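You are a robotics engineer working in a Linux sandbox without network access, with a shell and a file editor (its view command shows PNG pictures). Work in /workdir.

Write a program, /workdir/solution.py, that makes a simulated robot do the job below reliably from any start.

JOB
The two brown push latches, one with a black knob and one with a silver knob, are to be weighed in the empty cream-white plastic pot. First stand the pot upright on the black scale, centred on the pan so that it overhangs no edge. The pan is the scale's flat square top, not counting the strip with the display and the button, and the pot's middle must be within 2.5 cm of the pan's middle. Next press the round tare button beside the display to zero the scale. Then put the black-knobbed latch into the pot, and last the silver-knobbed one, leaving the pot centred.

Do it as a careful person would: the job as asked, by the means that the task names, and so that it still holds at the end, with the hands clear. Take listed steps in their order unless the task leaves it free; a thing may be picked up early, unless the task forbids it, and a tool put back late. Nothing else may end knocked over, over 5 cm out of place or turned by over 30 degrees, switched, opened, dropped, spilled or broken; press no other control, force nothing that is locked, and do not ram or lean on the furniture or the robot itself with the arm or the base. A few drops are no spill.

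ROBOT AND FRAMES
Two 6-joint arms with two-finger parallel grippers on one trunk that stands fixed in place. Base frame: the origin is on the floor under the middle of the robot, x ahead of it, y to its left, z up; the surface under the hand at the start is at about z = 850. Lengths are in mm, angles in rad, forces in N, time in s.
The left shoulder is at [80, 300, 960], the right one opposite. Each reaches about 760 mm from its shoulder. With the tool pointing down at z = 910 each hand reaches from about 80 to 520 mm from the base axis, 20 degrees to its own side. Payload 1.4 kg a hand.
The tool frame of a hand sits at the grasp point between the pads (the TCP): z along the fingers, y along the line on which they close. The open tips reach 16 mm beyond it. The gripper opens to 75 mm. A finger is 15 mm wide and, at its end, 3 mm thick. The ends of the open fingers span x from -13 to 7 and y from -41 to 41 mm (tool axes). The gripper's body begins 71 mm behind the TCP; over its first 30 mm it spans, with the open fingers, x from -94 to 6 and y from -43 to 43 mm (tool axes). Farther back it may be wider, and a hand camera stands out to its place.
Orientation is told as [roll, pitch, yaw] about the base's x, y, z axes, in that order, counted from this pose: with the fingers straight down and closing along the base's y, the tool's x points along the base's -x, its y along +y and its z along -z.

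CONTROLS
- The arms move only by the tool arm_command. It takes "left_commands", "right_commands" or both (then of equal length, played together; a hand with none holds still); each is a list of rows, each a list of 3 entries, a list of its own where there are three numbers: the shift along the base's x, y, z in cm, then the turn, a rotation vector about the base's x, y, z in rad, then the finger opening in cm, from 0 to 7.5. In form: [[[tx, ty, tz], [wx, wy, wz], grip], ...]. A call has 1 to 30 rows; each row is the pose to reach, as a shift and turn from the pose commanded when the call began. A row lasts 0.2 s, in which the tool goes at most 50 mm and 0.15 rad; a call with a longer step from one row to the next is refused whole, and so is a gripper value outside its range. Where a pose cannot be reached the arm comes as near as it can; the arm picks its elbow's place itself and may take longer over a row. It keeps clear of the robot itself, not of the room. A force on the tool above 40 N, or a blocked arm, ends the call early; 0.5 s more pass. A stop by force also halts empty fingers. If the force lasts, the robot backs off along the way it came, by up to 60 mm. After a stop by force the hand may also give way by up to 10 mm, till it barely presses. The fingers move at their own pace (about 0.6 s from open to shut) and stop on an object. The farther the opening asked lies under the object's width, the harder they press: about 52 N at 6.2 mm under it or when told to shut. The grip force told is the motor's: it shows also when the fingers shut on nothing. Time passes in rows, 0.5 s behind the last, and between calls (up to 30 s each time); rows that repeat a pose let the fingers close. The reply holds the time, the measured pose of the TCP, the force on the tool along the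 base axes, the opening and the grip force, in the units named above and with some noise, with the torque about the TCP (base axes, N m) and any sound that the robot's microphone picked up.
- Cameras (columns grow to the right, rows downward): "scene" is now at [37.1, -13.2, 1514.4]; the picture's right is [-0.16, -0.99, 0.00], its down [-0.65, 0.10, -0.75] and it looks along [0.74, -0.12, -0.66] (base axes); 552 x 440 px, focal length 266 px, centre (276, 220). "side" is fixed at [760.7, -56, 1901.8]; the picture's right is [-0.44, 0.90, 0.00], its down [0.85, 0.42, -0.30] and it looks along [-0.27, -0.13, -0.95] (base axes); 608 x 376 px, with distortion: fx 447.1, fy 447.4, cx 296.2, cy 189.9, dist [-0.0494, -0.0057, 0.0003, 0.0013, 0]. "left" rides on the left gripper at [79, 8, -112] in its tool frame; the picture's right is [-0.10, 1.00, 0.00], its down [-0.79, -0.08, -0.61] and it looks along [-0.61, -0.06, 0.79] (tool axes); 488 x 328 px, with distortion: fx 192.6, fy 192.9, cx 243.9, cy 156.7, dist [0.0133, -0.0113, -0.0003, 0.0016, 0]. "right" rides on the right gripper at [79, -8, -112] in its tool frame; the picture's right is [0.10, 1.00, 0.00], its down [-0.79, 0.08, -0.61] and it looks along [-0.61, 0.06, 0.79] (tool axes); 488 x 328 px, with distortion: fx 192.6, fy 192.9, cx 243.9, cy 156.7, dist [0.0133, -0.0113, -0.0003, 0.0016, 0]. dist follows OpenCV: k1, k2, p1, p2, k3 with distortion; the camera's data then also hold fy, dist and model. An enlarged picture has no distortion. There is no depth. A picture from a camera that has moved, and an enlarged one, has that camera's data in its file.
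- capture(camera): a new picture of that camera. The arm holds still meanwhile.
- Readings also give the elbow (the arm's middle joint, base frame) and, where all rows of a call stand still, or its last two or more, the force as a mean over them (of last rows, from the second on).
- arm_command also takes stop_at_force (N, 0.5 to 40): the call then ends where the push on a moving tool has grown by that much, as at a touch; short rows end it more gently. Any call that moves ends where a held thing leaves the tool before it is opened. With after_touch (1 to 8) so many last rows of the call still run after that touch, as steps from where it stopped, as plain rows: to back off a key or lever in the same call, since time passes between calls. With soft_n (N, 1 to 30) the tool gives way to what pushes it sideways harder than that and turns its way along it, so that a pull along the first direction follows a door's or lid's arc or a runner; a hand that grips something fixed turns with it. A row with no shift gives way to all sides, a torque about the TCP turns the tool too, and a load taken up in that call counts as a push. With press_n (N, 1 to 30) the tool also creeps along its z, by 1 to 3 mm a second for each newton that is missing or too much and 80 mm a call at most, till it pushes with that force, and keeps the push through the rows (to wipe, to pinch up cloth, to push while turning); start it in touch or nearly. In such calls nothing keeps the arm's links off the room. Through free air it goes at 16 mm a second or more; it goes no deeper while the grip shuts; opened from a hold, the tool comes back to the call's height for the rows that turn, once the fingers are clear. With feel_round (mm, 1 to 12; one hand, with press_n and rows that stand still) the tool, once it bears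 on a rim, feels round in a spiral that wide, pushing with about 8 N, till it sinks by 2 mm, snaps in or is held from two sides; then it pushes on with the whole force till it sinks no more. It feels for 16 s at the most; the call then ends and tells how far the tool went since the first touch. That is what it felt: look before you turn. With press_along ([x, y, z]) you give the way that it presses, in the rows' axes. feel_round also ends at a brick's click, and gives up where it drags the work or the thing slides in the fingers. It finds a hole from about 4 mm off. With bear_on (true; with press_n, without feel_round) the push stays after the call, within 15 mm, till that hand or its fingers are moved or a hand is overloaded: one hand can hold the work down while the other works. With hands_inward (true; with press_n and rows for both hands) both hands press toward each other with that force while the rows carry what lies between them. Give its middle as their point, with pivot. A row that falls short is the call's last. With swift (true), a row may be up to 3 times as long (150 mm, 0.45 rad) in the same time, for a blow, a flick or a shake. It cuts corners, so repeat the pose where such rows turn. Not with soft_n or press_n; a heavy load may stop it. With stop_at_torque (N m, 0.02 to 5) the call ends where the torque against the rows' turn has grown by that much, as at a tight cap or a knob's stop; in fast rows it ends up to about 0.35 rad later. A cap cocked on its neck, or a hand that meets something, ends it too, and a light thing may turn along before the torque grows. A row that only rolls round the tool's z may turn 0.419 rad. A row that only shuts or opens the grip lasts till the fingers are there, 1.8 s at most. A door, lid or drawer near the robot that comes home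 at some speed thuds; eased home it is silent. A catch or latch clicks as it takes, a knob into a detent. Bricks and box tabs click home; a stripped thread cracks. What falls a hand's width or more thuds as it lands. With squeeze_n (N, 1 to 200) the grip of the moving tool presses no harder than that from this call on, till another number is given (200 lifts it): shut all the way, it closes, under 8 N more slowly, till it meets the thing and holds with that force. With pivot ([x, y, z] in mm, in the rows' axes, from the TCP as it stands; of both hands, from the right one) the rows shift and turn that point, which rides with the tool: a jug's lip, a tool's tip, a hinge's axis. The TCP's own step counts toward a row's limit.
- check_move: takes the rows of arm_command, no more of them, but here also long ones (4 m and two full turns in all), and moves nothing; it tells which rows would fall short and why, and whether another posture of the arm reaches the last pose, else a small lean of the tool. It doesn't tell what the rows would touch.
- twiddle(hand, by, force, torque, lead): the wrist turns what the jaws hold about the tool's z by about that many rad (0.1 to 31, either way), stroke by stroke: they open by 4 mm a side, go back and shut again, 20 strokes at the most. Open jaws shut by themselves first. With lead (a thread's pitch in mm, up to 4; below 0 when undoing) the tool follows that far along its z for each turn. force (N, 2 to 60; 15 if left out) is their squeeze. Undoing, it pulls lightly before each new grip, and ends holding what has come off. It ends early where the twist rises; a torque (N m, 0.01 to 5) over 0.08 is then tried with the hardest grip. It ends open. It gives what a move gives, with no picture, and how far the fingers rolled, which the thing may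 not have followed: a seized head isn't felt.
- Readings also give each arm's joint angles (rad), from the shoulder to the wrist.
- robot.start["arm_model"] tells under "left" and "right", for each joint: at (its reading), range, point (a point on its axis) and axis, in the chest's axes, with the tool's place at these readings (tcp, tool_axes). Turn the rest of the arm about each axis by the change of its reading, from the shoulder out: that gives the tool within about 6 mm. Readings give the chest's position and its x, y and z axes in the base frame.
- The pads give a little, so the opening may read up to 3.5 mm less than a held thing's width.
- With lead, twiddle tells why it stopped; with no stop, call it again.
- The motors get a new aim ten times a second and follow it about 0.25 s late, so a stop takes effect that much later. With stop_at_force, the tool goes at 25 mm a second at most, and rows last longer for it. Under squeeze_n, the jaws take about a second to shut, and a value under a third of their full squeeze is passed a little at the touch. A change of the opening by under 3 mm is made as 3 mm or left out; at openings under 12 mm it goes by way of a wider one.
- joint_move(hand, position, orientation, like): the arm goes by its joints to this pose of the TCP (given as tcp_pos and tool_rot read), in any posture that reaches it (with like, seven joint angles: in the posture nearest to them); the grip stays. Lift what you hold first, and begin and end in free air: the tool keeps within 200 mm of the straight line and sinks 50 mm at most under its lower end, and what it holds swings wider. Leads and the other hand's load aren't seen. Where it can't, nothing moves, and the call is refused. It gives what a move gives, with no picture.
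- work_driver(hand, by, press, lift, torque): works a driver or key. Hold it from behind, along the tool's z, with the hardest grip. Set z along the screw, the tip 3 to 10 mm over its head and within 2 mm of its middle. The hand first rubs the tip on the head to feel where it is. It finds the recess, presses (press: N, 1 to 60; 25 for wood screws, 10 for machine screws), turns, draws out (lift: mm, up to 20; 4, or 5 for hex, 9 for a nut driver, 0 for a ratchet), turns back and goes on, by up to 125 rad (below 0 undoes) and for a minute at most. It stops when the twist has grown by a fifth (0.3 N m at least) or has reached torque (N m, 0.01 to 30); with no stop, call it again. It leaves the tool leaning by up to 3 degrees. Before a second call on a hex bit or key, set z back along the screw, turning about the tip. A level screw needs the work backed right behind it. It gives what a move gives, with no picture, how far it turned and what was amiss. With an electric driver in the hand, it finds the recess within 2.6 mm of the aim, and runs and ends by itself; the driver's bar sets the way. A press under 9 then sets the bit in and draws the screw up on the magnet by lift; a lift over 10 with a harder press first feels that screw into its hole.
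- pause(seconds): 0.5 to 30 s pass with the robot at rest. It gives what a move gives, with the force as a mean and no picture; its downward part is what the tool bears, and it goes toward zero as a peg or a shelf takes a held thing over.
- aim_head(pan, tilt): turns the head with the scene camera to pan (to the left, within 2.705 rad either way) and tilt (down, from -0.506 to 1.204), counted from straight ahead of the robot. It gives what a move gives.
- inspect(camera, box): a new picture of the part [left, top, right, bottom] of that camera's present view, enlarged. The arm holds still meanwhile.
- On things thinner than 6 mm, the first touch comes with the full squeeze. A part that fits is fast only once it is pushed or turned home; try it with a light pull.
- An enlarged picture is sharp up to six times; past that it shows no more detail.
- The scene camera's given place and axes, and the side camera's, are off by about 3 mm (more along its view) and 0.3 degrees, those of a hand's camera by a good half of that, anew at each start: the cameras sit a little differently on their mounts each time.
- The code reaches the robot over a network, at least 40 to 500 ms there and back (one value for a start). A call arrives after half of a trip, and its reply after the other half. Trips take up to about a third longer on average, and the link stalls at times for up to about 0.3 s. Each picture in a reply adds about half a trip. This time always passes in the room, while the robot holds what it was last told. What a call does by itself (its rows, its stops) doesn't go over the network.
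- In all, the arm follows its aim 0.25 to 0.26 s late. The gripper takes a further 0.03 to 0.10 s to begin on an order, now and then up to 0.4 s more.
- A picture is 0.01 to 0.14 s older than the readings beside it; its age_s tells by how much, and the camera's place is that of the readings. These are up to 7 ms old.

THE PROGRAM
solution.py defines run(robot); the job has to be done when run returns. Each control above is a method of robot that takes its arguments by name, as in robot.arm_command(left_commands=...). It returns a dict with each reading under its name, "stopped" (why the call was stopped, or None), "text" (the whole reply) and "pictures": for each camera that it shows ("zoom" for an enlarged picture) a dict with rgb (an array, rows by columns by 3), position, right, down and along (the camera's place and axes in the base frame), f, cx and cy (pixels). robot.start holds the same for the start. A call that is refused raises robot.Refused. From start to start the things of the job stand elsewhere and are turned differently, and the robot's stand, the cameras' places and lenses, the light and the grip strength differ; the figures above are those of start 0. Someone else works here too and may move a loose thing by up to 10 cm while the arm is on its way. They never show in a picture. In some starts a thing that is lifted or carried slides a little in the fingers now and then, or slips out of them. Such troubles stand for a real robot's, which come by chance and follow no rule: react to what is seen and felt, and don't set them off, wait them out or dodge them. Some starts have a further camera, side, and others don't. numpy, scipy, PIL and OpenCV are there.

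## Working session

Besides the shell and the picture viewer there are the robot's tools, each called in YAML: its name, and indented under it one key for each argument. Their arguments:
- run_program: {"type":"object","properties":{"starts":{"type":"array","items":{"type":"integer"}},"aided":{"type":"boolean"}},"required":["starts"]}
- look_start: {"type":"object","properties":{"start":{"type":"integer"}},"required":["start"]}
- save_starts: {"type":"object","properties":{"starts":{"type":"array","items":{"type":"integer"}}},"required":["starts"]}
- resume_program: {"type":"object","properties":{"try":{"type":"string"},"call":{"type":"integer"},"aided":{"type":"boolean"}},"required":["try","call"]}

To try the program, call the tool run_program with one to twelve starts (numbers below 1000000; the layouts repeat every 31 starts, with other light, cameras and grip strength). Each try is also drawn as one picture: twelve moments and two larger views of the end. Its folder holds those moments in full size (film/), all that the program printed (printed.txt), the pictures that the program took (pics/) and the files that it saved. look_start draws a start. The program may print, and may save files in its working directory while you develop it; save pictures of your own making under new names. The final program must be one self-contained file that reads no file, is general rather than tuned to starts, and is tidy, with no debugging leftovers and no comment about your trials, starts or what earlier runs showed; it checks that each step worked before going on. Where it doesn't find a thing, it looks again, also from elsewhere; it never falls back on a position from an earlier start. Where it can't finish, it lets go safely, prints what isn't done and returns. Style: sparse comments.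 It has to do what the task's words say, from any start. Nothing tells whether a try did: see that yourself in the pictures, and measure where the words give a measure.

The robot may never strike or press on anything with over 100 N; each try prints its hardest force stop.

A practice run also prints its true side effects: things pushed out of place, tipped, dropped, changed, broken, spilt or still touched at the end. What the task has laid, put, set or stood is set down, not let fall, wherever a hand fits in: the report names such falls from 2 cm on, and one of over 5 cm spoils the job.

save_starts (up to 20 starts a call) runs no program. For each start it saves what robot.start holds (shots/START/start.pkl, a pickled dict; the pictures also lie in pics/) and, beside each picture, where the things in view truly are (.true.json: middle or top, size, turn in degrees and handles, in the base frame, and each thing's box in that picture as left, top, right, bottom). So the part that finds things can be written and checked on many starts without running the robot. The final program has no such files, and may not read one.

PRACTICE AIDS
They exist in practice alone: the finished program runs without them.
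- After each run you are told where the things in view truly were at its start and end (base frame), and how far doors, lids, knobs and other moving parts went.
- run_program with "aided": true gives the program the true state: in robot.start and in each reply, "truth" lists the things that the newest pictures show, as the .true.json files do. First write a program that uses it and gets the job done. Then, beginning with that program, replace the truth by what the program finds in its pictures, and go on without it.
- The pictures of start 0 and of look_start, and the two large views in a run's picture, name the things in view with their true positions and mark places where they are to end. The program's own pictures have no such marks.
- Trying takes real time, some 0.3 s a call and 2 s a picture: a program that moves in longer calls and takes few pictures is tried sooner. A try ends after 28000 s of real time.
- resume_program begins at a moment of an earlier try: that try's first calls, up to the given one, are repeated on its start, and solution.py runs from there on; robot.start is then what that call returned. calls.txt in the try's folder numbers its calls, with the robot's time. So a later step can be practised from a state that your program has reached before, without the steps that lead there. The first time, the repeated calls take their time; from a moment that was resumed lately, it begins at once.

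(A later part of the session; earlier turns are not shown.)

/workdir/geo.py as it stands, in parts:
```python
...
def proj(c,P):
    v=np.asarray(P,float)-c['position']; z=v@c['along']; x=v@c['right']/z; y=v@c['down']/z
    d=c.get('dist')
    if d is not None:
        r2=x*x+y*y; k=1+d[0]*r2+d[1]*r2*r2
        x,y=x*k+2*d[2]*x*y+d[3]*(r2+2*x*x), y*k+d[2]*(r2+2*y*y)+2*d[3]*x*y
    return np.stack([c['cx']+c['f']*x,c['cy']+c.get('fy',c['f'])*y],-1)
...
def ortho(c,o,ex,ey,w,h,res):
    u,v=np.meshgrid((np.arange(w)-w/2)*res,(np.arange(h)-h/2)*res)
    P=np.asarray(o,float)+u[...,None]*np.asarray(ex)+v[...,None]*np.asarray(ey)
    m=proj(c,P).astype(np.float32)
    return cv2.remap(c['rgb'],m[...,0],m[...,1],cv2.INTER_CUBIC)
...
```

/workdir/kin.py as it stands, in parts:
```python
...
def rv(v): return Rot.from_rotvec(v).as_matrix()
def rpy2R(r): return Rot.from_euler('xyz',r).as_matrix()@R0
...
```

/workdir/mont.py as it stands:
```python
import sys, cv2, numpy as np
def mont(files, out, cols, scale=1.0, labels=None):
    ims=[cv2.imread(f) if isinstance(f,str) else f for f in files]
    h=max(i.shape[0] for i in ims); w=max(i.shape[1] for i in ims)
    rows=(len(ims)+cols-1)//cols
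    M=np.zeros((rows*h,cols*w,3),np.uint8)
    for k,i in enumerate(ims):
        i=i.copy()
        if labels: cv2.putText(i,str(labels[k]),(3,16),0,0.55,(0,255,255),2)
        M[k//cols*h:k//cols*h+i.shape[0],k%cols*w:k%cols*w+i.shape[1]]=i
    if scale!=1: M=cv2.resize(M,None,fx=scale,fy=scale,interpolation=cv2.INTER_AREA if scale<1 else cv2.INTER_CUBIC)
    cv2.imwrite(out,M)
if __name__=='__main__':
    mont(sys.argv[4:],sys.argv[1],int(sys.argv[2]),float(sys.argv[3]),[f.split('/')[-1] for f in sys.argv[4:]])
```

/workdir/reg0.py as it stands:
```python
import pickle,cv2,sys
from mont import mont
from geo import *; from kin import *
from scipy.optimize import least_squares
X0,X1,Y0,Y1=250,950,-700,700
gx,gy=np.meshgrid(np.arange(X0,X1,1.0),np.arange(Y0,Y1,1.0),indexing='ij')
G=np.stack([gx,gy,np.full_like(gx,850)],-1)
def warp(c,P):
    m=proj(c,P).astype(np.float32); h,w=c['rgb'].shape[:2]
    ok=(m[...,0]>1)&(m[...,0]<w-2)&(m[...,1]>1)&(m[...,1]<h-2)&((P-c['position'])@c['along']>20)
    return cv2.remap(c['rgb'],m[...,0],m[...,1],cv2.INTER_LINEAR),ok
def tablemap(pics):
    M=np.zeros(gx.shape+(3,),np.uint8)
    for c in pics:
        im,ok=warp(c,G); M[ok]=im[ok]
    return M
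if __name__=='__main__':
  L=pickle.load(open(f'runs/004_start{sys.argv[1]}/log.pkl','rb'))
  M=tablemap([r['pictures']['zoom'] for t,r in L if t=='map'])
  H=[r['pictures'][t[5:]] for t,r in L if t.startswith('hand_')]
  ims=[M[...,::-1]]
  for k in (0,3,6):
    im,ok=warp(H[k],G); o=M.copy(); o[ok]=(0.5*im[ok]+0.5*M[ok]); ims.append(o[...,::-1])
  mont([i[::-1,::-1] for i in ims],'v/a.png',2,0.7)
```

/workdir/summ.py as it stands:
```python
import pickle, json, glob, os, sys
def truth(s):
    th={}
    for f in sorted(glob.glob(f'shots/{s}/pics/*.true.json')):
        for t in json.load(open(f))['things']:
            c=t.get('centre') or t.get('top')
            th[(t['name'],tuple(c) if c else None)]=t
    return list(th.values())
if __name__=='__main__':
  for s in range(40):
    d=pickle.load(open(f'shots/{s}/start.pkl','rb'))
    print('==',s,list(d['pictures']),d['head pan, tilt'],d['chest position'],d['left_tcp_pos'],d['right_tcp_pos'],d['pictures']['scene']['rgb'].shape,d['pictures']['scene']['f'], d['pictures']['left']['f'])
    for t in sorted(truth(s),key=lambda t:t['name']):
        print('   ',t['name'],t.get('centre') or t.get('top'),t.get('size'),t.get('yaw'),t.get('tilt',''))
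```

```bash
cd /workdir
python3 - <<'E'
import pickle,cv2,numpy as np
from geo import *; from kin import *
np.set_printoptions(suppress=True,precision=2)
for h in('left','right'):
    out=[]
    for s in range(40):
        d=pickle.load(open(f'shots/{s}/start.pkl','rb')); c=d['pictures'][h]; p=np.array(d[h+'_tcp_pos']); R=rpy2R(d[h+'_tool_rot']); t=[]
        for sg in(-1,1):
            im=ortho(c,p+R@[6,sg*38.5,10],R[:,1],R[:,2],120,160,0.2).astype(float).mean(-1)
            bg=np.median(im[-20:]); fg=np.percentile(im[:30],5); m=im<(bg+fg)/2
            n,l=cv2.connectedComponents(m.astype(np.uint8)); k=np.bincount(l[:5][l[:5]>0]).argmax() if (l[:5]>0).any() else -1
            ys,xs=np.nonzero(l==k)
            if len(ys)==0 or ys.max()>150 or bg<fg*1.8: t+=[np.nan]*2; continue
            y=ys.max(); t+=[(xs[(ys>y-20)&(ys<y-8)].mean()-60)*.2+sg*38.5,(y-80)*.2+10]
        out.append(t+[d[h+'_opening']])
    o=np.array(out); v=np.c_[(o[:,0]+o[:,2])/2,(o[:,1]+o[:,3])/2,o[:,2]-o[:,0],o[:,3]-o[:,1],o[:,4]]
    print(h,'mid y, tip z, span, dz, opening: median',np.nanmedian(v,0),'std',np.nanstd(v,0),'n',np.isfinite(v[:,0]).sum()); print(v[:8])
E
```

```text
left mid y, tip z, span, dz, opening: median [-0.27 15.5  76.27  0.   75.  ] std [1.42 2.22 2.08 1.2  0.07] n 33
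[[-0.26 12.4  76.23 -0.4  74.9 ]
 [ 1.15 13.9  75.72 -0.2  75.1 ]
 [-0.27 18.2  77.43  0.4  74.9 ]
 [-1.45 14.6  76.27  0.   75.  ]
 [-2.52 12.7  71.23  0.2  74.9 ]
 [-1.53 13.8  76.26  0.   75.  ]
 [-1.01 15.7  76.79  0.2  74.9 ]
 [-0.76 15.5  78.21  0.2  75.  ]]
right mid y, tip z, span, dz, opening: median [-0.67 18.   80.1  -1.6  75.  ] std [1.44 2.43 2.06 3.03 0.07] n 30
[[  nan   nan   nan   nan 74.9 ]
 [-1.83 16.2  78.17 -4.   75.1 ]
 [-1.46 13.3  76.31 -0.6  74.9 ]
 [-0.63 17.4  78.33 -0.8  75.  ]
 [ 0.4  13.7  76.4  -0.6  74.9 ]
 [-0.01 18.6  81.55 -1.6  75.  ]
 [  nan   nan   nan   nan 74.9 ]
 [ 0.74 20.2  82.18  0.   75.  ]]
```

```bash
cd /workdir; python3 - <<'E'
import pickle,cv2,numpy as np,glob
from mont import mont
la=[];sc=[];po=[];S=[2,4,7,15,16,20,22,23,25,27,28,29]
for s in S:
    L=pickle.load(open(f'runs/006_start{s}/log.pkl','rb'))
    for t,r in L:
        if t=='push latch': la.append(r['pictures']['zoom']['rgb'][120:320,156:396,::-1])
        if t=='parts scale': sc.append(cv2.resize(r['pictures']['zoom']['rgb'][...,::-1],(320,255),interpolation=cv2.INTER_AREA))
        if t=='plastic pot': po.append(cv2.resize(r['pictures']['zoom']['rgb'][...,::-1],(320,255),interpolation=cv2.INTER_AREA))
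mont(la,'v/a.png',8); mont(sc+po,'v/b.png',6)
cv2.imwrite('v/a.png',np.vstack([cv2.imread('v/a.png'),cv2.imread('v/b.png')]))
E
```

```text
(no output)
```

View /workdir/v/a.png

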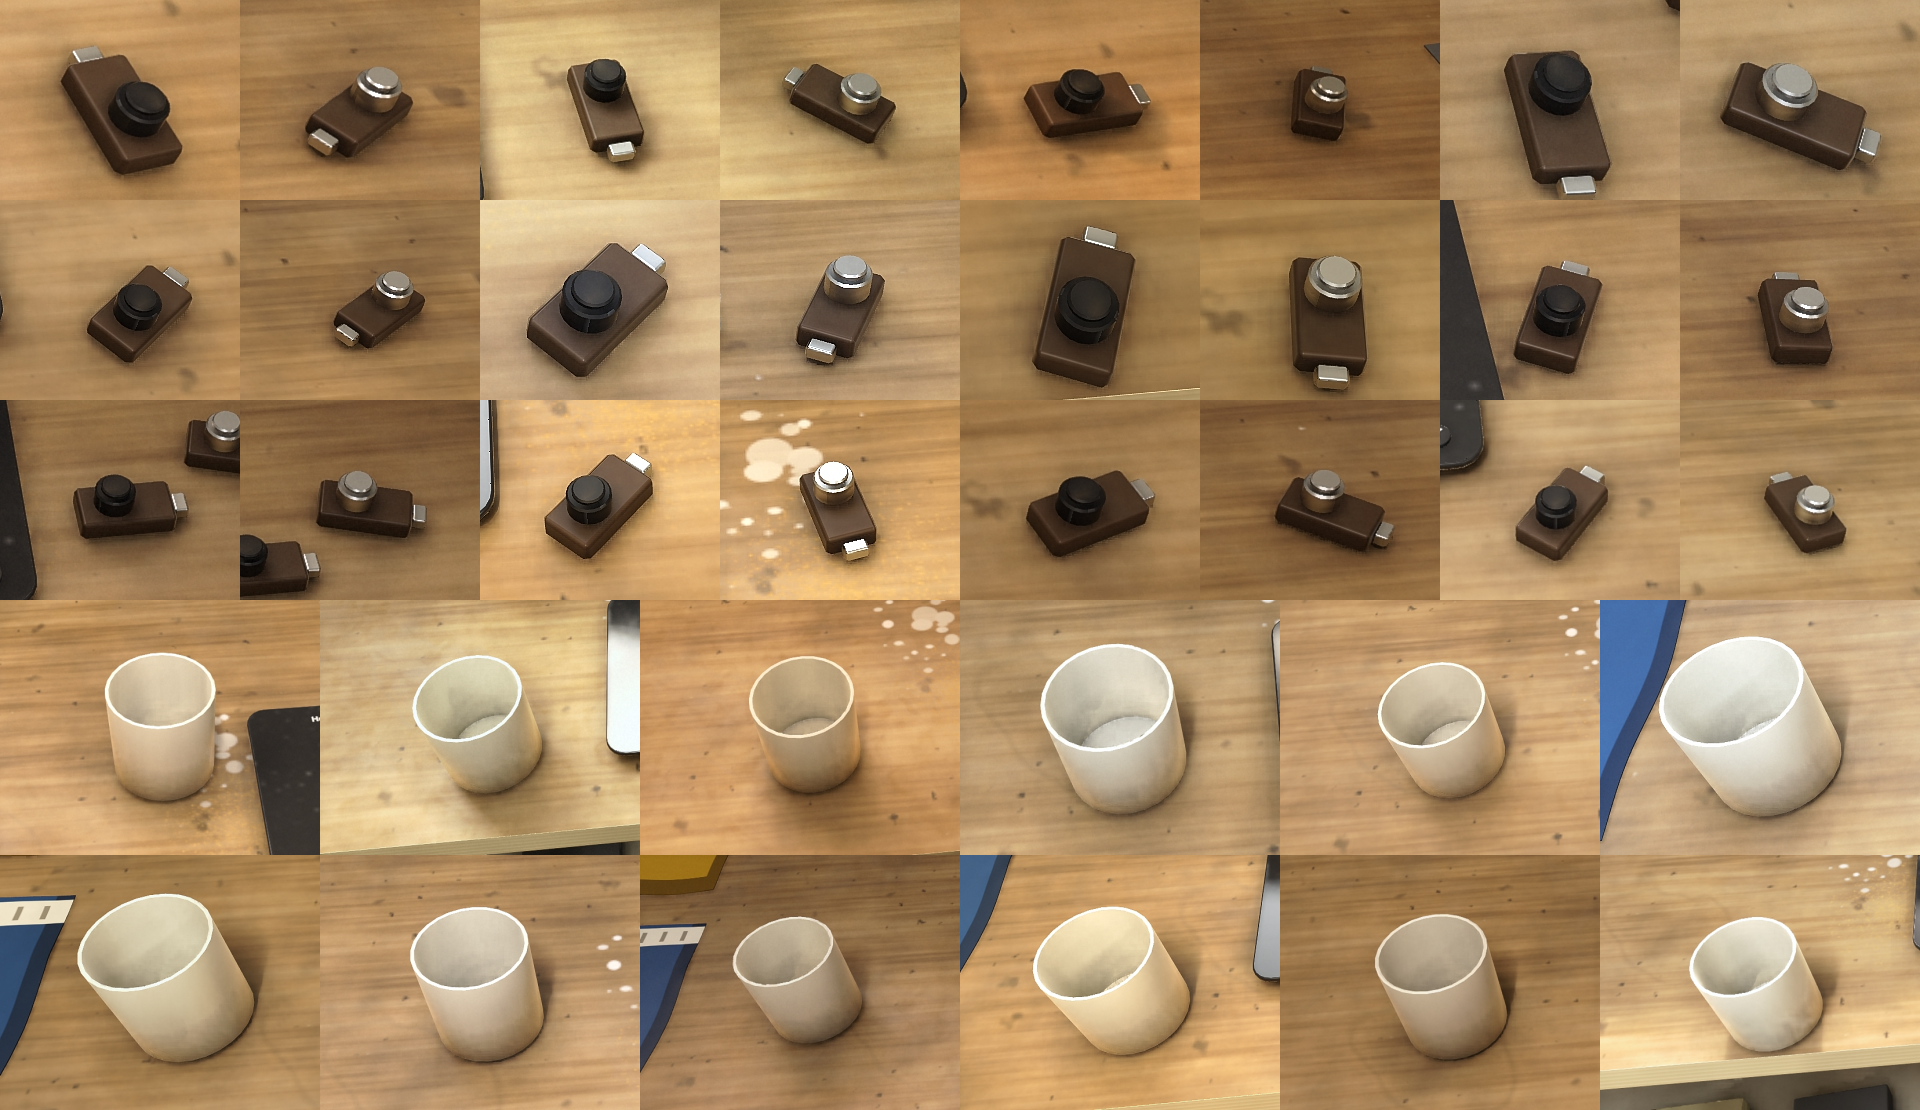

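```bash
cd /workdir; python3 - <<'E'
import pickle,cv2,numpy as np
from geo import *; from kin import rv
from summ import truth
np.set_printoptions(suppress=True,linewidth=220,formatter={'float':lambda v:'%5.2f'%v})
def col(c,P):
    m=proj(c,np.array(P,float)).round().astype(int); h,w=c['rgb'].shape[:2]; ok=(m[:,0]>=0)&(m[:,0]<w)&(m[:,1]>=0)&(m[:,1]<h); m=m[ok]
    return np.median(np.log(c['rgb'][m[:,1],m[:,0]]+6.),0) if ok.mean()>.6 else None
F=lambda d:np.array([d.mean(),d[0]-d[2],d[0]-d[1]])
print('features: bright, r-b, r-g.   wood abs | body rel | knob rel | scale rel | pot rel')
for s in [2,4,7,15,16,20,22,23,25,27,28,29]:
    L=pickle.load(open(f'runs/006_start{s}/log.pkl','rb')); T=truth(s); g=lambda n:[t for t in T if t['name']==n]
    c=[r['pictures']['zoom'] for t,r in L if t=='map'][1]; pan=np.array(g('parts scale pan')[0]['top']); 
    W=np.median(np.log(c['rgb'][:260].reshape(-1,3)+6.),0)
    sc=col(c,[pan+[x,y,0] for x in range(-50,50,10) for y in range(-50,50,10)])
    zs=[r['pictures']['zoom'] for t,r in L if t=='push latch']; out=[]
    for t in g('push latch'):
        p=np.array(t['centre'])-[0,0,15]; R=rv([0,0,np.radians(t['yaw'])])
        z=min(zs,key=lambda z:np.linalg.norm(proj(z,p)-[276,220])); w=np.median(np.log(z['rgb'].reshape(-1,3)+6.),0)
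        b=col(z,[p+R@[x,y,15] for x in range(-26,27,4) for y in range(-12,13,4)]); k=col(z,[p+R@[-6+x,y,29] for x in range(-6,7,2) for y in range(-6,7,2)])
        out+=[F(b-w),F(k-w)]
    z=[r['pictures']['zoom'] for t,r in L if t=='plastic pot'][0]; w=np.median(np.log(z['rgb'].reshape(-1,3)+6.),0); po=np.median(np.log(z['rgb'][170:260,240:310].reshape(-1,3)+6.),0)
    print('%2d'%s,F(W),'|',*out,'|',F(sc-W),'|',F(po-w))
E
```

```text
features: bright, r-b, r-g.   wood abs | body rel | knob rel | scale rel | pot rel
 2 [ 4.97  0.66  0.25] | [-0.97 -0.16  0.05] [-1.09 -0.44 -0.14] [-0.70 -0.06  0.04] [ 0.14 -0.49 -0.18] | [-0.93 -0.49 -0.17] | [ 0.30 -0.37 -0.15]
 4 [ 4.74  0.68  0.22] | [-0.77 -0.19 -0.09] [-1.22 -0.42 -0.13] [-0.82 -0.08  0.04] [ 0.02 -0.52 -0.20] | [ 0.31 -0.61 -0.19] | [-0.05 -0.18 -0.07]
 7 [ 4.81  0.79  0.30] | [-1.04 -0.20 -0.01] [-1.04 -0.52 -0.20] [-0.69 -0.09 -0.00] [ 0.16 -0.50 -0.22] | [-1.07 -0.48 -0.16] | [-0.02 -0.26 -0.12]
15 [ 4.90  0.56  0.21] | [-0.86 -0.23 -0.00] [-0.95 -0.46 -0.16] [-0.69 -0.04  0.04] [ 0.17 -0.46 -0.18] | [-0.82 -0.51 -0.18] | [ 0.32 -0.40 -0.16]
16 [ 4.90  0.66  0.25] | [-0.84 -0.21 -0.03] [-1.11 -0.42 -0.14] [-0.69 -0.06  0.06] [-0.18 -0.08 -0.03] | [-0.89 -0.51 -0.18] | [ 0.14 -0.31 -0.14]
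20 [ 5.09  0.42  0.17] | [-0.85 -0.26 -0.04] [-0.86 -0.42 -0.15] [-0.67 -0.12  0.01] [ 0.07 -0.47 -0.19] | [-0.32 -0.52 -0.20] | [ 0.22 -0.29 -0.15]
22 [ 4.76  0.73  0.25] | [-0.88 -0.23 -0.02] [-0.96 -0.47 -0.14] [-0.77 -0.08  0.04] [ 0.27 -0.53 -0.19] | [ 0.17 -0.78 -0.27] | [ 0.39 -0.42 -0.18]
23 [ 4.89  0.61  0.23] | [-0.87 -0.38 -0.09] [-0.87 -0.50 -0.15] [-0.50 -0.08 -0.01] [ 0.21 -0.50 -0.19] | [-0.90 -0.51 -0.17] | [ 0.26 -0.36 -0.16]
25 [ 4.55  0.71  0.28] | [-0.67 -0.21 -0.02] [-0.75 -0.43 -0.16] [-0.62 -0.13  0.01] [ 0.37 -0.53 -0.20] | [-0.77 -0.55 -0.17] | [ 0.32 -0.31 -0.13]
27 [ 4.93  0.72  0.26] | [-0.85 -0.19  0.06] [-0.68 -0.53 -0.19] [-0.53 -0.16 -0.00] [ 0.22 -0.52 -0.18] | [-0.83 -0.58 -0.20] | [ 0.22 -0.31 -0.14]
28 [ 4.67  0.73  0.27] | [-0.94 -0.20  0.00] [-1.06 -0.45 -0.13] [-0.73 -0.06  0.06] [ 0.21 -0.53 -0.19] | [-0.93 -0.52 -0.16] | [ 0.32 -0.42 -0.16]
29 [ 4.96  0.57  0.22] | [-0.75 -0.31 -0.06] [-0.77 -0.43 -0.15] [-0.64 -0.04  0.02] [ 0.26 -0.43 -0.18] | [-0.88 -0.49 -0.17] | [ 0.19 -0.32 -0.13]
```

```bash
cd /workdir; mkdir -p src; cat > src/p1_head.py <<'E'
"""Weigh two push latches in a pot: pot on the scale, tare, black knob in, silver knob in.

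The head camera maps the bench and finds the things. A hand finds its own true pose by
matching its camera against that map. Lengths are in mm, angles in rad.
"""
import itertools
from collections import namedtuple

import cv2
import numpy as np
from scipy import ndimage
from scipy.optimize import least_squares
from scipy.spatial.transform import Rotation

BENCH_Z = 850.0
PAN_Z = BENCH_Z + 18
POT_R, POT_INNER_R, POT_H, POT_FLOOR = 48.0, 45.0, 100.0, 5.0
# Places on the scale, from the middle of its foot; its x points away from the display.
SCALE_HALF = np.array([110.0, 85.0])
PAN = np.array([18.0, 0.0, 18.0])
BUTTON = np.array([-86.0, -55.0, 21.0])
DISPLAY = np.array([-86.0, 0.0, 18.0])
X, Y, Z = np.eye(3)


class Failure(Exception):
    """A step of the job cannot be finished."""


# ---------------------------------------------------------------- geometry

def turn(vector):
    return cv2.Rodrigues(np.asarray(vector, float))[0]


def turn_vector(matrix):
    return Rotation.from_matrix(matrix).as_rotvec()


def norm(v):
    return np.linalg.norm(v, axis=-1)


class Pose:
    def __init__(self, p=(0, 0, 0), R=np.eye(3)):
        self.p, self.R = np.array(p, float), R

    def __call__(self, points):
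        return np.asarray(points) @ self.R.T + self.p

    def __matmul__(self, other):
        return Pose(self(other.p), self.R @ other.R)

    def inverse(self):
        return Pose(-self.p @ self.R, self.R.T)

    def shifted(self, shift):
        return Pose(self.p + shift, self.R)

    def nudged(self, step):
        """Shifted by step[:3] and turned about its own origin by step[3:]."""
        return Pose(self.p + step[:3], turn(step[3:]) @ self.R)

    def step_to(self, other):
        return np.r_[other.p - self.p, turn_vector(other.R @ self.R.T)]


def circle(radius, z, count=24, centre=(0, 0)):
    a = np.arange(count) * 2 * np.pi / count
    return np.c_[centre[0] + radius * np.cos(a), centre[1] + radius * np.sin(a), np.full(count, z)]


def lattice(*axes):
    return np.array(list(itertools.product(*axes)), float)


def rounded_box(half, radius, heights):
    arc = circle(radius, 0, 16)[:5, :2] + np.subtract(half, radius)
    outline = np.concatenate([arc * s for s in lattice((-1, 1), (-1, 1))])
    return np.concatenate([np.c_[outline, np.full(len(outline), z)] for z in heights])


SCALE_SOLID = rounded_box(SCALE_HALF, 20, (3, 17))
POT_SOLID = np.r_[circle(POT_R, 0, 48), circle(POT_R, POT_H, 48)]
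# The latch's origin is the middle of its body; x points to the bolt and z to the knob.
BODY_HALF = np.array([31.0, 17.0, 7.5])
KNOB = np.array([-6.0, 0.0, 15.0])
LATCH_SOLIDS = {
    'body': rounded_box(BODY_HALF[:2], 2.5, (-7.2, 7.2)),
    'knob': np.concatenate([circle(r, z, 16, KNOB) for r, z in ((12, 7.5), (13, 19), (9.5, 23))]),
    'bolt': lattice((31, 40), (-7.5, 7.5), (-4, 4)),
}
LATCH_POINTS = np.concatenate([*LATCH_SOLIDS.values(),
                               lattice(np.linspace(-24, 24, 5), (-17, 17), (-7.5, 7.5))])
# How a latch can lie: upright, on either side, on its knob, propped on its knob, on its end.
LATCH_RESTS = [turn(v) for v in (0 * X, X * np.pi / 2, -X * np.pi / 2, X * np.pi, Y * -np.pi / 2)]
LATCH_RESTS += [turn(v) @ turn(X * np.pi) for v in (Y * 0.5, X * 0.95, X * -0.95)]

# A finger in the tool frame: z, the x of its slanted edge, its thickness.
FINGER = np.array([[-70, -94, 23.5], [-54, -92, 22.6], [-49, -75, 21.8], [-42, -60, 19.6],
                   [-33, -47, 16.2], [-18, -33, 10.3], [-3, -20, 6.2], [16, -6, 2.8]])
FINGER_BACK, FINGER_TIP = 7.0, 16.0
TIP = np.array([0.5, 0.0, FINGER_TIP])
HOUSING = np.r_[lattice(np.linspace(-96, 8, 5), np.linspace(-45, 45, 5), (-71, -103)),
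                circle(30, -140, 8, (-44, 0)), circle(35, -190, 8, (-44, 0)),
                lattice(np.linspace(0, 70, 5), (-10, 10), (-119,)),
                lattice((74, 90, 106), (-22, 0, 22), (-108, -141))]


def finger_points(opening):
    z = np.arange(FINGER_TIP, -71, -3.0)
    slant, thick = (np.interp(z, FINGER[:, 0], FINGER[:, k]) for k in (1, 2))
    return np.concatenate([np.c_[slant + share * (FINGER_BACK - slant), side * (opening / 2 + out * thick), z]
                           for share in (0, 0.25, 0.5, 0.75, 1) for side in (-1, 1) for out in (0, 1)])


def hand_points(opening):
    return np.r_[finger_points(opening), HOUSING]

E
cat > src/p2_vision.py <<'E'

# ---------------------------------------------------------------- pictures

def blur(image, sigma):
    return cv2.GaussianBlur(image, (0, 0), sigma)


def soft_step(value, width):
    return 0.5 + 0.5 * np.tanh(value / width)


def disc(radius):
    return cv2.getStructuringElement(cv2.MORPH_ELLIPSE, (2 * radius + 1, 2 * radius + 1))


def lookup(image, uv):
    uv = uv.astype(np.float32)
    return cv2.remap(image, uv[..., 0], uv[..., 1], cv2.INTER_LINEAR, borderMode=cv2.BORDER_REPLICATE)


def best_match(scores):
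    row, column = np.unravel_index(scores.argmax(), scores.shape)
    return scores[row, column], row, column


def camera_pose(picture):
    axes = np.column_stack([picture['right'], picture['down'], picture['along']])
    return Pose(picture['position'], Rotation.from_matrix(axes).as_matrix())


class View:
    """A picture without lens distortion, and the pose of its camera."""

    def __init__(self, picture, pose=None):
        self.pose = pose or camera_pose(picture)
        self.f, self.centre = picture['f'], np.array([picture['cx'], picture['cy']])
        rgb = np.ascontiguousarray(picture['rgb'])
        if picture.get('dist') is not None:
            lens, plain = (np.array([[self.f, 0, self.centre[0]], [0, fy, self.centre[1]], [0, 0, 1]])
                           for fy in (picture['fy'], self.f))
            rgb = cv2.undistort(rgb, lens, np.asarray(picture['dist'], float), None, plain)
        self.rgb = rgb.astype(np.float32) + 6
        self.size = np.array(rgb.shape[1::-1])

    def project(self, points, pose=None):
        local = (pose or self.pose).inverse()(points)
        return self.centre + self.f * local[..., :2] / np.maximum(local[..., 2:], 1.0)

    def rays(self, uv):
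        return np.concatenate([(uv - self.centre) / self.f, np.ones_like(uv[..., :1])], -1) @ self.pose.R.T

    def on_level(self, uv, z):
        rays = self.rays(np.asarray(uv, float))
        return self.pose.p + rays * (z - self.pose.p[2]) / np.minimum(rays[..., 2:], -1e-3)

    def within(self, uv):
        return ((uv > 2) & (uv < self.size - 3)).all(-1)

    def pixels_per_mm(self, point):
        return self.f / max(self.pose.inverse()(point)[2], 20.0)

    def flatten(self, plane, half, step=1.0):
        """The picture laid onto a plane's x (rows) and y (columns), and where it has content."""
        x, y = np.meshgrid(*(np.arange(-h, h + step / 2, step) for h in half), indexing='ij')
        uv = self.project(plane(np.stack([x, y, 0 * x], -1)))
        return lookup(self.rgb, uv), self.within(uv)


def wood_colour(rgb, valid=True):
    r, g, b = np.moveaxis(rgb, -1, 0)
    likely = valid & (r > 1.35 * b) & (r < 3 * b) & (r > 1.1 * g) & (r < 1.55 * g) & (r > 70)
    return np.median(rgb[likely] if likely.sum() > 200 else rgb.reshape(-1, 3), axis=0)


def shades(rgb, wood):
    """How much lighter and how much greyer than the wood each pixel is."""
    ratio = np.log(blur(rgb, 0.8) / wood)
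    return ratio.mean(-1), ratio[..., 2] + 2 * ratio[..., 1] - 3 * ratio[..., 0]


# ---------------------------------------------------------------- fitting shapes to edges

def outline(view, pose, solid, spacing, sign=0):
    """Samples of a convex solid's outline: its own points, outward image normals, contrast sign."""
    uv = view.project(pose(solid))
    order = cv2.convexHull(uv.astype(np.float32), returnPoints=False).ravel()
    order = np.r_[order, order[0]]
    sides = np.diff(uv[order], axis=0)
    run = np.r_[0, np.cumsum(norm(sides))]
    at = np.arange(0.5, run[-1], spacing * view.pixels_per_mm(pose.p))
    side = np.searchsorted(run, at) - 1
    points = np.column_stack([np.interp(at, run, solid[order, k]) for k in range(3)])
    normals = sides[side][:, ::-1] * (1, -1) / norm(sides[side])[:, None]
    return np.c_[points, normals, np.full(len(at), sign)]


def covered(view, pose, solid, points):
    hull = cv2.convexHull(view.project(pose(solid)).astype(np.float32))
    return np.array([cv2.pointPolygonTest(hull, tuple(map(float, uv)), True) > -1.5
                     for uv in view.project(points)], bool)


def fit_edges(view, edges, pose, freedom, reaches):
    """Moves a shape onto the picture's edges. Gives its pose and the share of edges that were met."""
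    freedom = np.maximum(freedom, 1e-6)
    start, step = pose, np.zeros(6)
    scale = view.pixels_per_mm(pose.p)
    image = blur(view.rgb, max(0.6, 0.35 * scale))
    tolerance = max(0.8 * scale, 0.8)
    for reach in reaches:
        samples = edges(view, pose)
        samples = samples[view.within(view.project(pose(samples[:, :3])))]
        if len(samples) < 12:
            return pose, 0.0
        points, normals, signs = samples[:, :3], samples[:, 3:5], samples[:, 5:]
        uv = view.project(pose(points))
        span = max(reach * scale, 2.5)
        offsets = np.arange(-span, span + 0.25, 0.5)
        probe = uv[:, None] + normals[:, None] * offsets[:, None]
        gap = normals[:, None] * max(0.6 * scale, 0.8)
        inner, outer = lookup(image, probe - gap), lookup(image, probe + gap)
        change = (inner - outer) / (inner + outer).mean(1, keepdims=True) * 2
        light = change.mean(-1)
        tint = 1.5 * norm(change - light[..., None])
        strength = np.where(signs == 0, np.hypot(light, tint), np.maximum(signs * light, 0))
        peak = (strength * np.exp(-0.7 * (offsets / span) ** 2)).argmax(1)
        weights = strength ** 3 * (np.abs(offsets - offsets[peak][:, None]) <= tolerance) + 1e-12
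        found = (uv * normals).sum(1) + (weights * offsets).sum(1) / weights.sum(1)
        seen = np.clip(strength[np.arange(len(peak)), peak] / 0.04 - 0.5, 0, 1)

        def misses(trial):
            return (view.project(start.nudged(trial)(points)) * normals).sum(1) - found

        step = least_squares(lambda s: np.r_[seen * misses(s) / max(span / 4, tolerance / 2), s / freedom],
                             step, x_scale=freedom, loss='cauchy', max_nfev=12).x
        pose = start.nudged(step)
    return pose, float(np.mean(seen * (np.abs(misses(step)) < tolerance)))


def lying(shift, yaw):
    return np.array([shift, shift, 0, 0, 0, yaw])


def scale_edges(view, pose):
    return outline(view, pose, SCALE_SOLID, 5)


def pot_edges(view, pose):
    wall = outline(view, pose, POT_SOLID, 6)
    return np.r_[wall[wall[:, 2] < POT_H - 3],
                 outline(view, pose, circle(POT_R, POT_H, 48), 5, 1),
                 outline(view, pose, circle(POT_INNER_R, POT_H, 48), 5, -1)]


def latch_order(view, pose):
    """The latch's parts from the farthest to the nearest."""
    eye = pose.inverse()(view.pose.p)
    depth = {'body': 0, 'knob': eye[2] - BODY_HALF[2], 'bolt': eye[0] - BODY_HALF[0]}
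    return sorted(depth, key=depth.get)


def latch_edges(view, pose):
    order, samples = latch_order(view, pose), []
    for k, name in enumerate(order):
        part = outline(view, pose, LATCH_SOLIDS[name], 2)
        for nearer in order[k + 1:]:
            part = part[~covered(view, pose, LATCH_SOLIDS[nearer], pose(part[:, :3]))]
        samples.append(part)
    return np.concatenate(samples)


# ---------------------------------------------------------------- the things

def latch_stencil(view, pose, corner, shape):
    """Masks of the latch's body, knob and bolt, and of a margin round it."""
    labels = np.zeros(shape, np.uint8)
    for name in latch_order(view, pose):
        hull = cv2.convexHull(np.int32(16 * (view.project(pose(LATCH_SOLIDS[name])) - corner)))
        cv2.fillConvexPoly(labels, hull, 1 + list(LATCH_SOLIDS).index(name), shift=4)
    margin = cv2.dilate(labels, disc(max(2, round(4 * view.pixels_per_mm(pose.p))))) > 0
    return [labels == 1, labels == 2, labels == 3, margin & (labels == 0)]


Latch = namedtuple('Latch', 'pose score knob_light')


def fit_latch(view, guesses, search, freedom, wood=None):
    """The best of the guessed latch poses, each shifted in the picture by up to search, then refined."""
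    light, grey = shades(view.rgb, wood_colour(view.rgb) if wood is None else wood)
    brown = soft_step(-0.38 - light, 0.12) * soft_step(0.58 - grey, 0.15)
    metal = soft_step(grey - 0.5, 0.15)
    evidence = [2 * brown - 1, 1.4 * metal - 0.4 - 0.3 * brown, metal * soft_step(light + 0.3, 0.15) - brown, -brown]
    scale = view.pixels_per_mm(guesses[0].p)
    half, slack = int(48 * scale), int(search * scale)
    pad = half + slack + 1
    evidence = [np.pad(e.astype(np.float32), pad) for e in evidence]

    def match(pose, slack):
        centre = np.clip(view.project(pose.p).astype(int), 0, view.size - 1)
        masks = latch_stencil(view, pose, centre - half, (2 * half, 2 * half))
        (u0, v0), (u1, v1) = centre + pad - half - slack, centre + pad + half + slack
        scores = sum(cv2.matchTemplate(e[v0:v1, u0:u1], m.astype(np.float32), cv2.TM_CCORR)
                     for e, m in zip(evidence, masks))
        score, row, column = best_match(scores)
        area = sum(m.sum() for m in masks[:3])
        return score, area, view.project(pose.p) + (column - slack, row - slack)

    trials = []
    for pose in guesses:
        score, _, uv = match(pose, slack)
        if freedom[2] == 0:
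            place = view.on_level(uv, pose.p[2])
        else:
            place = view.pose.p + view.rays(uv) * view.pose.inverse()(pose.p)[2]
        trials.append((score, Pose(place, pose.R)))
    fits = []
    for _, pose in sorted(trials, key=lambda t: -t[0])[:4]:
        pose, met = fit_edges(view, latch_edges, pose, freedom, (4, 3, 2, 1.5))
        score, area, _ = match(pose, 0)
        knob = latch_stencil(view, pose, 0, light.shape)[1]
        knob_light = np.percentile(light[knob], 70) if knob.sum() > 60 * scale ** 2 else np.nan
        fits.append((score * (0.5 + met), Latch(pose, min(met + 0.1, score / max(area, 1)), knob_light)))
    return max(fits, key=lambda f: f[0])[1]


def resting_latch(place, floor, rest, yaw):
    R = turn(Z * yaw) @ rest
    return Pose([place[0], place[1], floor - (LATCH_POINTS @ R[2]).min()], R)


def find_latch(view, place, floor):
    """The latch near a place: upright if that explains the picture, else in whichever way it lies."""
    best = None
    for rests in (LATCH_RESTS[:1], LATCH_RESTS[1:]):
        guesses = [resting_latch(place, floor, rest, yaw) for rest in rests
                   for yaw in np.radians(np.arange(0, 360, 15))]
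        fit = fit_latch(view, guesses, 22, lying(8, 0.2))
        if best is None or fit.score > best.score:
            best = fit
        if best.score > 0.72:
            break
    return best


def rim_match(image, valid):
    """Score and place of the best thin bright ring of the pot's size, at 1 mm a pixel."""
    light = blur(np.log(image[..., 1] + image[..., 2]), 0.7)
    ridge = np.minimum(cv2.morphologyEx(light, cv2.MORPH_TOPHAT, disc(4)) / 0.08, 1) * valid
    radius = np.hypot(*np.mgrid[-56:57, -56:57])
    ring, inside = np.abs(radius - 46.5) < 1.3, (radius > 36) & (radius < 42)
    kernel = (ring / ring.sum() - inside / inside.sum()).astype(np.float32)
    return best_match(cv2.filter2D(ridge.astype(np.float32), -1, kernel))


def find_pot(view, place, floor):
    """The pot near a place: standing on the floor's level, else leaning on something."""
    leans = [[0 * Z], [lean * d for lean in (0.16, 0.32) for d in circle(1, 0, 8)]]
    best = (None, 0.0)
    for group, freedom in zip(leans, (lying(6, 0), [6, 6, 6, 0.1, 0.1, 0])):
        trials = []
        for lean in group:
            foot = floor if not lean.any() else BENCH_Z + POT_R * norm(lean)
            rim = Pose([place[0], place[1], foot + POT_H], turn(lean))
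            score, row, column = rim_match(*view.flatten(rim, (110, 110)))
            trials.append((score, rim @ Pose([row - 110, column - 110, -POT_H])))
        for _, pose in sorted(trials, key=lambda t: -t[0])[:3]:
            best = max(best, fit_edges(view, pot_edges, pose, freedom, (5, 3, 2, 1.5)), key=lambda f: f[1])
        if best[1] > 0.7:
            break
    return best


def find_scale(view, pose):
    """The scale near a rough pose, turned so that the lettered button is at its place."""
    pose, met = fit_edges(view, scale_edges, pose, lying(10, 0.1), (10, 6, 3, 2))

    def lettering(trial):
        patch = np.log(view.flatten(trial @ Pose(BUTTON), (7, 7), 0.5)[0].mean(-1))
        return np.percentile(patch, 95) - np.percentile(patch, 30)

    return max((pose, pose @ Pose(R=turn(Z * np.pi))), key=lettering), met


def display_ink(view, scale):
    """The display's dark strokes, upright, from 0 to 1; None where they cannot be made out."""
    image, valid = view.flatten(scale @ Pose(DISPLAY, turn(Z * np.pi)), (10.5, 28), 0.35)
    light = blur(np.log(image.mean(-1)), 1.0)
    ink = cv2.morphologyEx(light, cv2.MORPH_BLACKHAT, disc(8))
    strongest = np.percentile(ink, 97)
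    if not valid.all() or strongest < max(0.06, 5 * np.median(ink)):
        return None
    return np.minimum(ink / strongest, 1)


# ---------------------------------------------------------------- the bench

class Bench:
    """The bench top seen from above, at 1 mm a pixel, pieced together from several views."""
    MIDDLE, HALF = np.array([590.0, -50.0, BENCH_Z]), np.array([350, 700])

    def __init__(self, views):
        self.views = views
        self.rgb, self.valid = self.layer(BENCH_Z)
        self.colour = wood_colour(self.rgb, self.valid)
        light, self.grey = shades(self.rgb, self.colour)
        plain = self.valid & (np.abs(self.grey) < 0.38) & (light > -0.7)
        around = cv2.resize(ndimage.median_filter(np.where(plain, light, 0)[::8, ::8], 19), light.shape[::-1])
        self.light = light - around
        bare = (plain & (self.light > -0.35)).astype(np.uint8)
        self.bare = cv2.morphologyEx(bare, cv2.MORPH_CLOSE, disc(5))
        self.texture = np.log(self.rgb.mean(-1))

    def layer(self, z):
        rgb, valid = np.ones((*(2 * self.HALF + 1), 3), np.float32), False
        for view in self.views:
            image, inside = view.flatten(Pose([*self.MIDDLE[:2], z]), self.HALF)
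            rgb[inside], valid = image[inside], valid | inside
        return rgb, valid

    def place(self, row, column, z=BENCH_Z):
        return np.r_[self.MIDDLE[:2] - self.HALF + (row, column), z]

    def pixel(self, points):
        return (points[..., :2] - self.MIDDLE[:2] + self.HALF)[..., ::-1]

    def pot_guess(self, floor):
        score, row, column = rim_match(*self.layer(floor + POT_H))
        return score, self.place(row, column, floor)

    def scale_guess(self):
        rgb, valid = self.layer(PAN_Z - 4)
        other = np.where(valid, soft_step(shades(rgb, self.colour)[1] - 0.45, 0.15), 1)[::4, ::4]
        grid = 4 * np.moveaxis(np.mgrid[-42:43, -42:43], 0, -1)
        trials = []
        for yaw in np.radians(np.arange(-90, 90, 5)):
            beyond = (np.abs(grid @ turn(Z * yaw)[:2, :2]) - SCALE_HALF).max(-1)
            inside, round_it = (beyond < -3) & (beyond > -40), (beyond > 5) & (beyond < 24)
            kernel = inside / inside.sum() - round_it / round_it.sum()
            score, row, column = best_match(cv2.filter2D(other.astype(np.float32), -1, kernel))
            trials.append((score, Pose(self.place(4 * row, 4 * column), turn(Z * yaw))))
        return max(trials, key=lambda t: t[0])[1]

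    def latch_guesses(self):
        """Middles of the brown patches of about a latch's size, the largest first."""
        brown = (self.valid & (self.light < -0.4) & (self.grey < 0.55) & (self.grey > -0.4)).astype(np.uint8)
        brown = cv2.morphologyEx(brown, cv2.MORPH_OPEN, disc(2))
        on_bench = blur(self.bare.astype(np.float32), 40) > 0.2
        amount = blur(brown.astype(np.float32), 14) * on_bench
        peaks = np.argwhere((amount == cv2.dilate(amount, disc(22))) & (amount > 0.2))
        return [self.place(*peak) for peak in sorted(peaks, key=lambda peak: -amount[tuple(peak)])[:6]]

E
cat > tv.py <<'E'
import pickle,time,sys
exec(open('src/p1_head.py').read()+open('src/p2_vision.py').read())
from summ import truth
from mont import mont
np.set_printoptions(suppress=True,linewidth=220,precision=1)
def draw(view,edges,pose,im=None):
    im=np.uint8(np.clip(view.rgb-6,0,255))[...,::-1].copy() if im is None else im
    for u in view.project(pose(edges(view,pose)[:,:3])): cv2.circle(im,tuple(np.int32(u*16)),10,(0,255,0),-1,cv2.LINE_AA,4)
    return im
if __name__=='__main__':
  ims=[];inks=[]
  for s in [2,4,7,15,16,20,22,23,25,27,28,29]:
    t0=time.time(); L=pickle.load(open(f'runs/006_start{s}/log.pkl','rb')); T=truth(s); g=lambda n:[t for t in T if t['name']==n]
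    V=lambda tag:[View(r['pictures']['zoom']) for t,r in L if t==tag]
    B=Bench(V('map')); sc,met=find_scale(B.views[1],B.scale_guess()); e=sc(PAN)-g('parts scale pan')[0]['top']
    ink=display_ink(B.views[1],sc); inks.append(np.zeros((61,161,3),np.uint8) if ink is None else cv2.cvtColor(np.uint8(ink*255),8))
    ps,pg=B.pot_guess(BENCH_Z); pot,pm=find_pot(V('plastic pot')[0],pg,BENCH_Z)
    o='%2d scale %s %.1f %.2f | pot %.2f/%.2f %s %.2f |'%(s,e[:2],np.degrees(turn_vector(sc.R)[2]),met,ps,B.pot_guess(PAN_Z)[0],(pot.p-g('plastic pot')[0]['centre'])[:2],pm)
    for p in B.latch_guesses():
        t=min(g('push latch'),key=lambda t:norm(p[:2]-t['centre'][:2])); d=norm(p[:2]-t['centre'][:2])
        v=min(V('push latch'),key=lambda v:norm(v.project(p)-[276,220])) if d<30 else min(B.views,key=lambda v:norm(v.project(p)-[276,220]))
        f=find_latch(v,p,BENCH_Z)
        if d<30:
            o+=' %s %.0f s%.2f k%.2f;'%((f.pose.p-t['centre'])[:2],np.degrees(norm(turn_vector(f.pose.R@turn(-Z*np.radians(t['yaw']))))),f.score,f.knob_light); ims.append(draw(v,latch_edges,f.pose)[120:320,156:396])
        else: o+=' (false %s s%.2f)'%(p[:2],f.score)
    print(o,'%.1fs'%(time.time()-t0))
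  mont(ims[:16]+inks,'v/a.png',8)
E
python3 tv.py
```

```text
 2 scale [-0.8 -2.2] 0.1 0.79 | pot 0.95/0.91 [-7.8 -0.3] 0.99 | [-22.2  16.1] 180 s0.52 knan; [-2.5 -1.5] 5 s0.64 k-1.11; (false [ 323. -141.] s0.01) (false [ 463. -193.] s0.12) (false [ 320. -445.] s0.11) (false [326. 152.] s0.22) 10.4s
 4 scale [14.4 -2. ] 0.2 0.66 | pot 0.90/0.91 [-3.6 -4.9] 0.96 | [-8.1  1.4] 180 s0.40 knan; (false [ 320. -473.] s0.33) [ 6.5 -4.8] 0 s0.60 k0.01; (false [ 324. -383.] s0.19) (false [427. -69.] s0.13) (false [426.  38.] s0.17) 9.7s
 7 scale [ 2.8 -7.6] 0.6 0.83 | pot 0.94/0.83 [ 1.6 -6.3] 0.93 | [ 4.5 -3.2] 1 s0.55 k0.15; [-10.8   6.6] 180 s0.55 knan; (false [ 323. -440.] s0.27) (false [ 326. -146.] s0.05) (false [ 467. -216.] s0.29) (false [ 467. -298.] s0.32) 9.1s
15 scale [6.2 1.8] -0.3 0.49 | pot 0.94/0.73 [-4.8  0.1] 0.96 | [-0.8  3.4] 0 s0.57 k0.17; [0.5 2.6] 0 s0.55 k-1.02; (false [ 344. -118.] s0.03) 8.0s
16 scale [ 5.8 -8.1] -0.2 0.75 | pot 0.90/0.89 [-10.9  -9.7] 0.97 | [  0.4 -13.4] 0 s0.48 k0.18; [-4.1 -8.6] 1 s0.69 k-1.07; (false [ 410. -107.] s0.11) 5.9s
20 scale [-23.5   1.9] -179.9 0.71 | pot 0.79/0.70 [-5.2 -2. ] 0.96 | [-21.4   8.9] 180 s0.50 knan; [1.3 1.9] 0 s0.67 k-0.92; (false [ 323. -447.] s0.17) (false [ 327. -309.] s0.30) (false [467.  57.] s0.08) (false [328. 178.] s0.27) 10.6s
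22 scale [10.7 -4.6] -0.4 0.58 | pot 0.94/0.76 [ 1.2 -9. ] 0.95 | [-20.8   6.8] 151 s0.57 k-0.40; [-0.8 -1.6] 1 s0.73 k-1.04; [-0.8 -1.6] 1 s0.73 k-1.03; (false [417. -19.] s-0.03) (false [418.  71.] s-0.09) (false [581. 312.] s0.03) 8.1s
23 scale [-2.5  1.2] -0.4 0.44 | pot 0.95/0.79 [-2.6  0.1] 0.77 | [-6.8  3.8] 2 s0.57 k0.20; [-4.7  2.9] 2 s0.68 k-1.02; (false [ 463. -133.] s0.08) (false [464. -59.] s0.00) (false [326. 165.] s0.23) (false [549. 132.] s-0.12) 9.3s
25 scale [11.2 -2.2] 0.1 0.65 | pot 0.85/0.91 [-9.5 -7. ] 0.95 | [ 3.1 -4.3] 1 s0.61 k0.32; [ 1.4 -2.6] 4 s0.60 k-0.86; (false [464.  29.] s0.12) (false [465. -66.] s0.14) (false [542. 307.] s0.19) (false [ 326. -108.] s0.30) 8.7s
27 scale [12.8  5.5] -0.5 0.62 | pot 0.85/0.89 [-6.2 -1.2] 0.98 | [-15.    3.2] 151 s0.50 k0.39; [3.1 3.7] 0 s0.58 k-0.69; (false [ 315. -486.] s0.19) (false [468. 165.] s0.05) (false [ 327. -107.] s0.30) (false [469.  81.] s0.04) 9.4s
28 scale [-4.3 -2.4] 0.3 0.74 | pot 0.96/0.84 [-5.7 -3.4] 0.72 | [-20.7   6.3] 177 s0.59 knan; [-1.9 -2.6] 2 s0.66 k-1.11; (false [561.  -4.] s0.11) (false [563. -91.] s0.10) (false [529. 180.] s-0.01) (false [614. 147.] s0.03) 9.0s
29 scale [-2.5  0.7] -0.0 0.94 | pot 0.93/0.86 [-8.5 -2.9] 0.93 | (false [ 406. -418.] s0.16) (false [ 412. -160.] s0.46) (false [409.  46.] s0.38) (false [ 410. -281.] s0.44) (false [411. 143.] s0.43) [-2.6 -1.1] 0 s0.64 k0.25; 8.7s
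```

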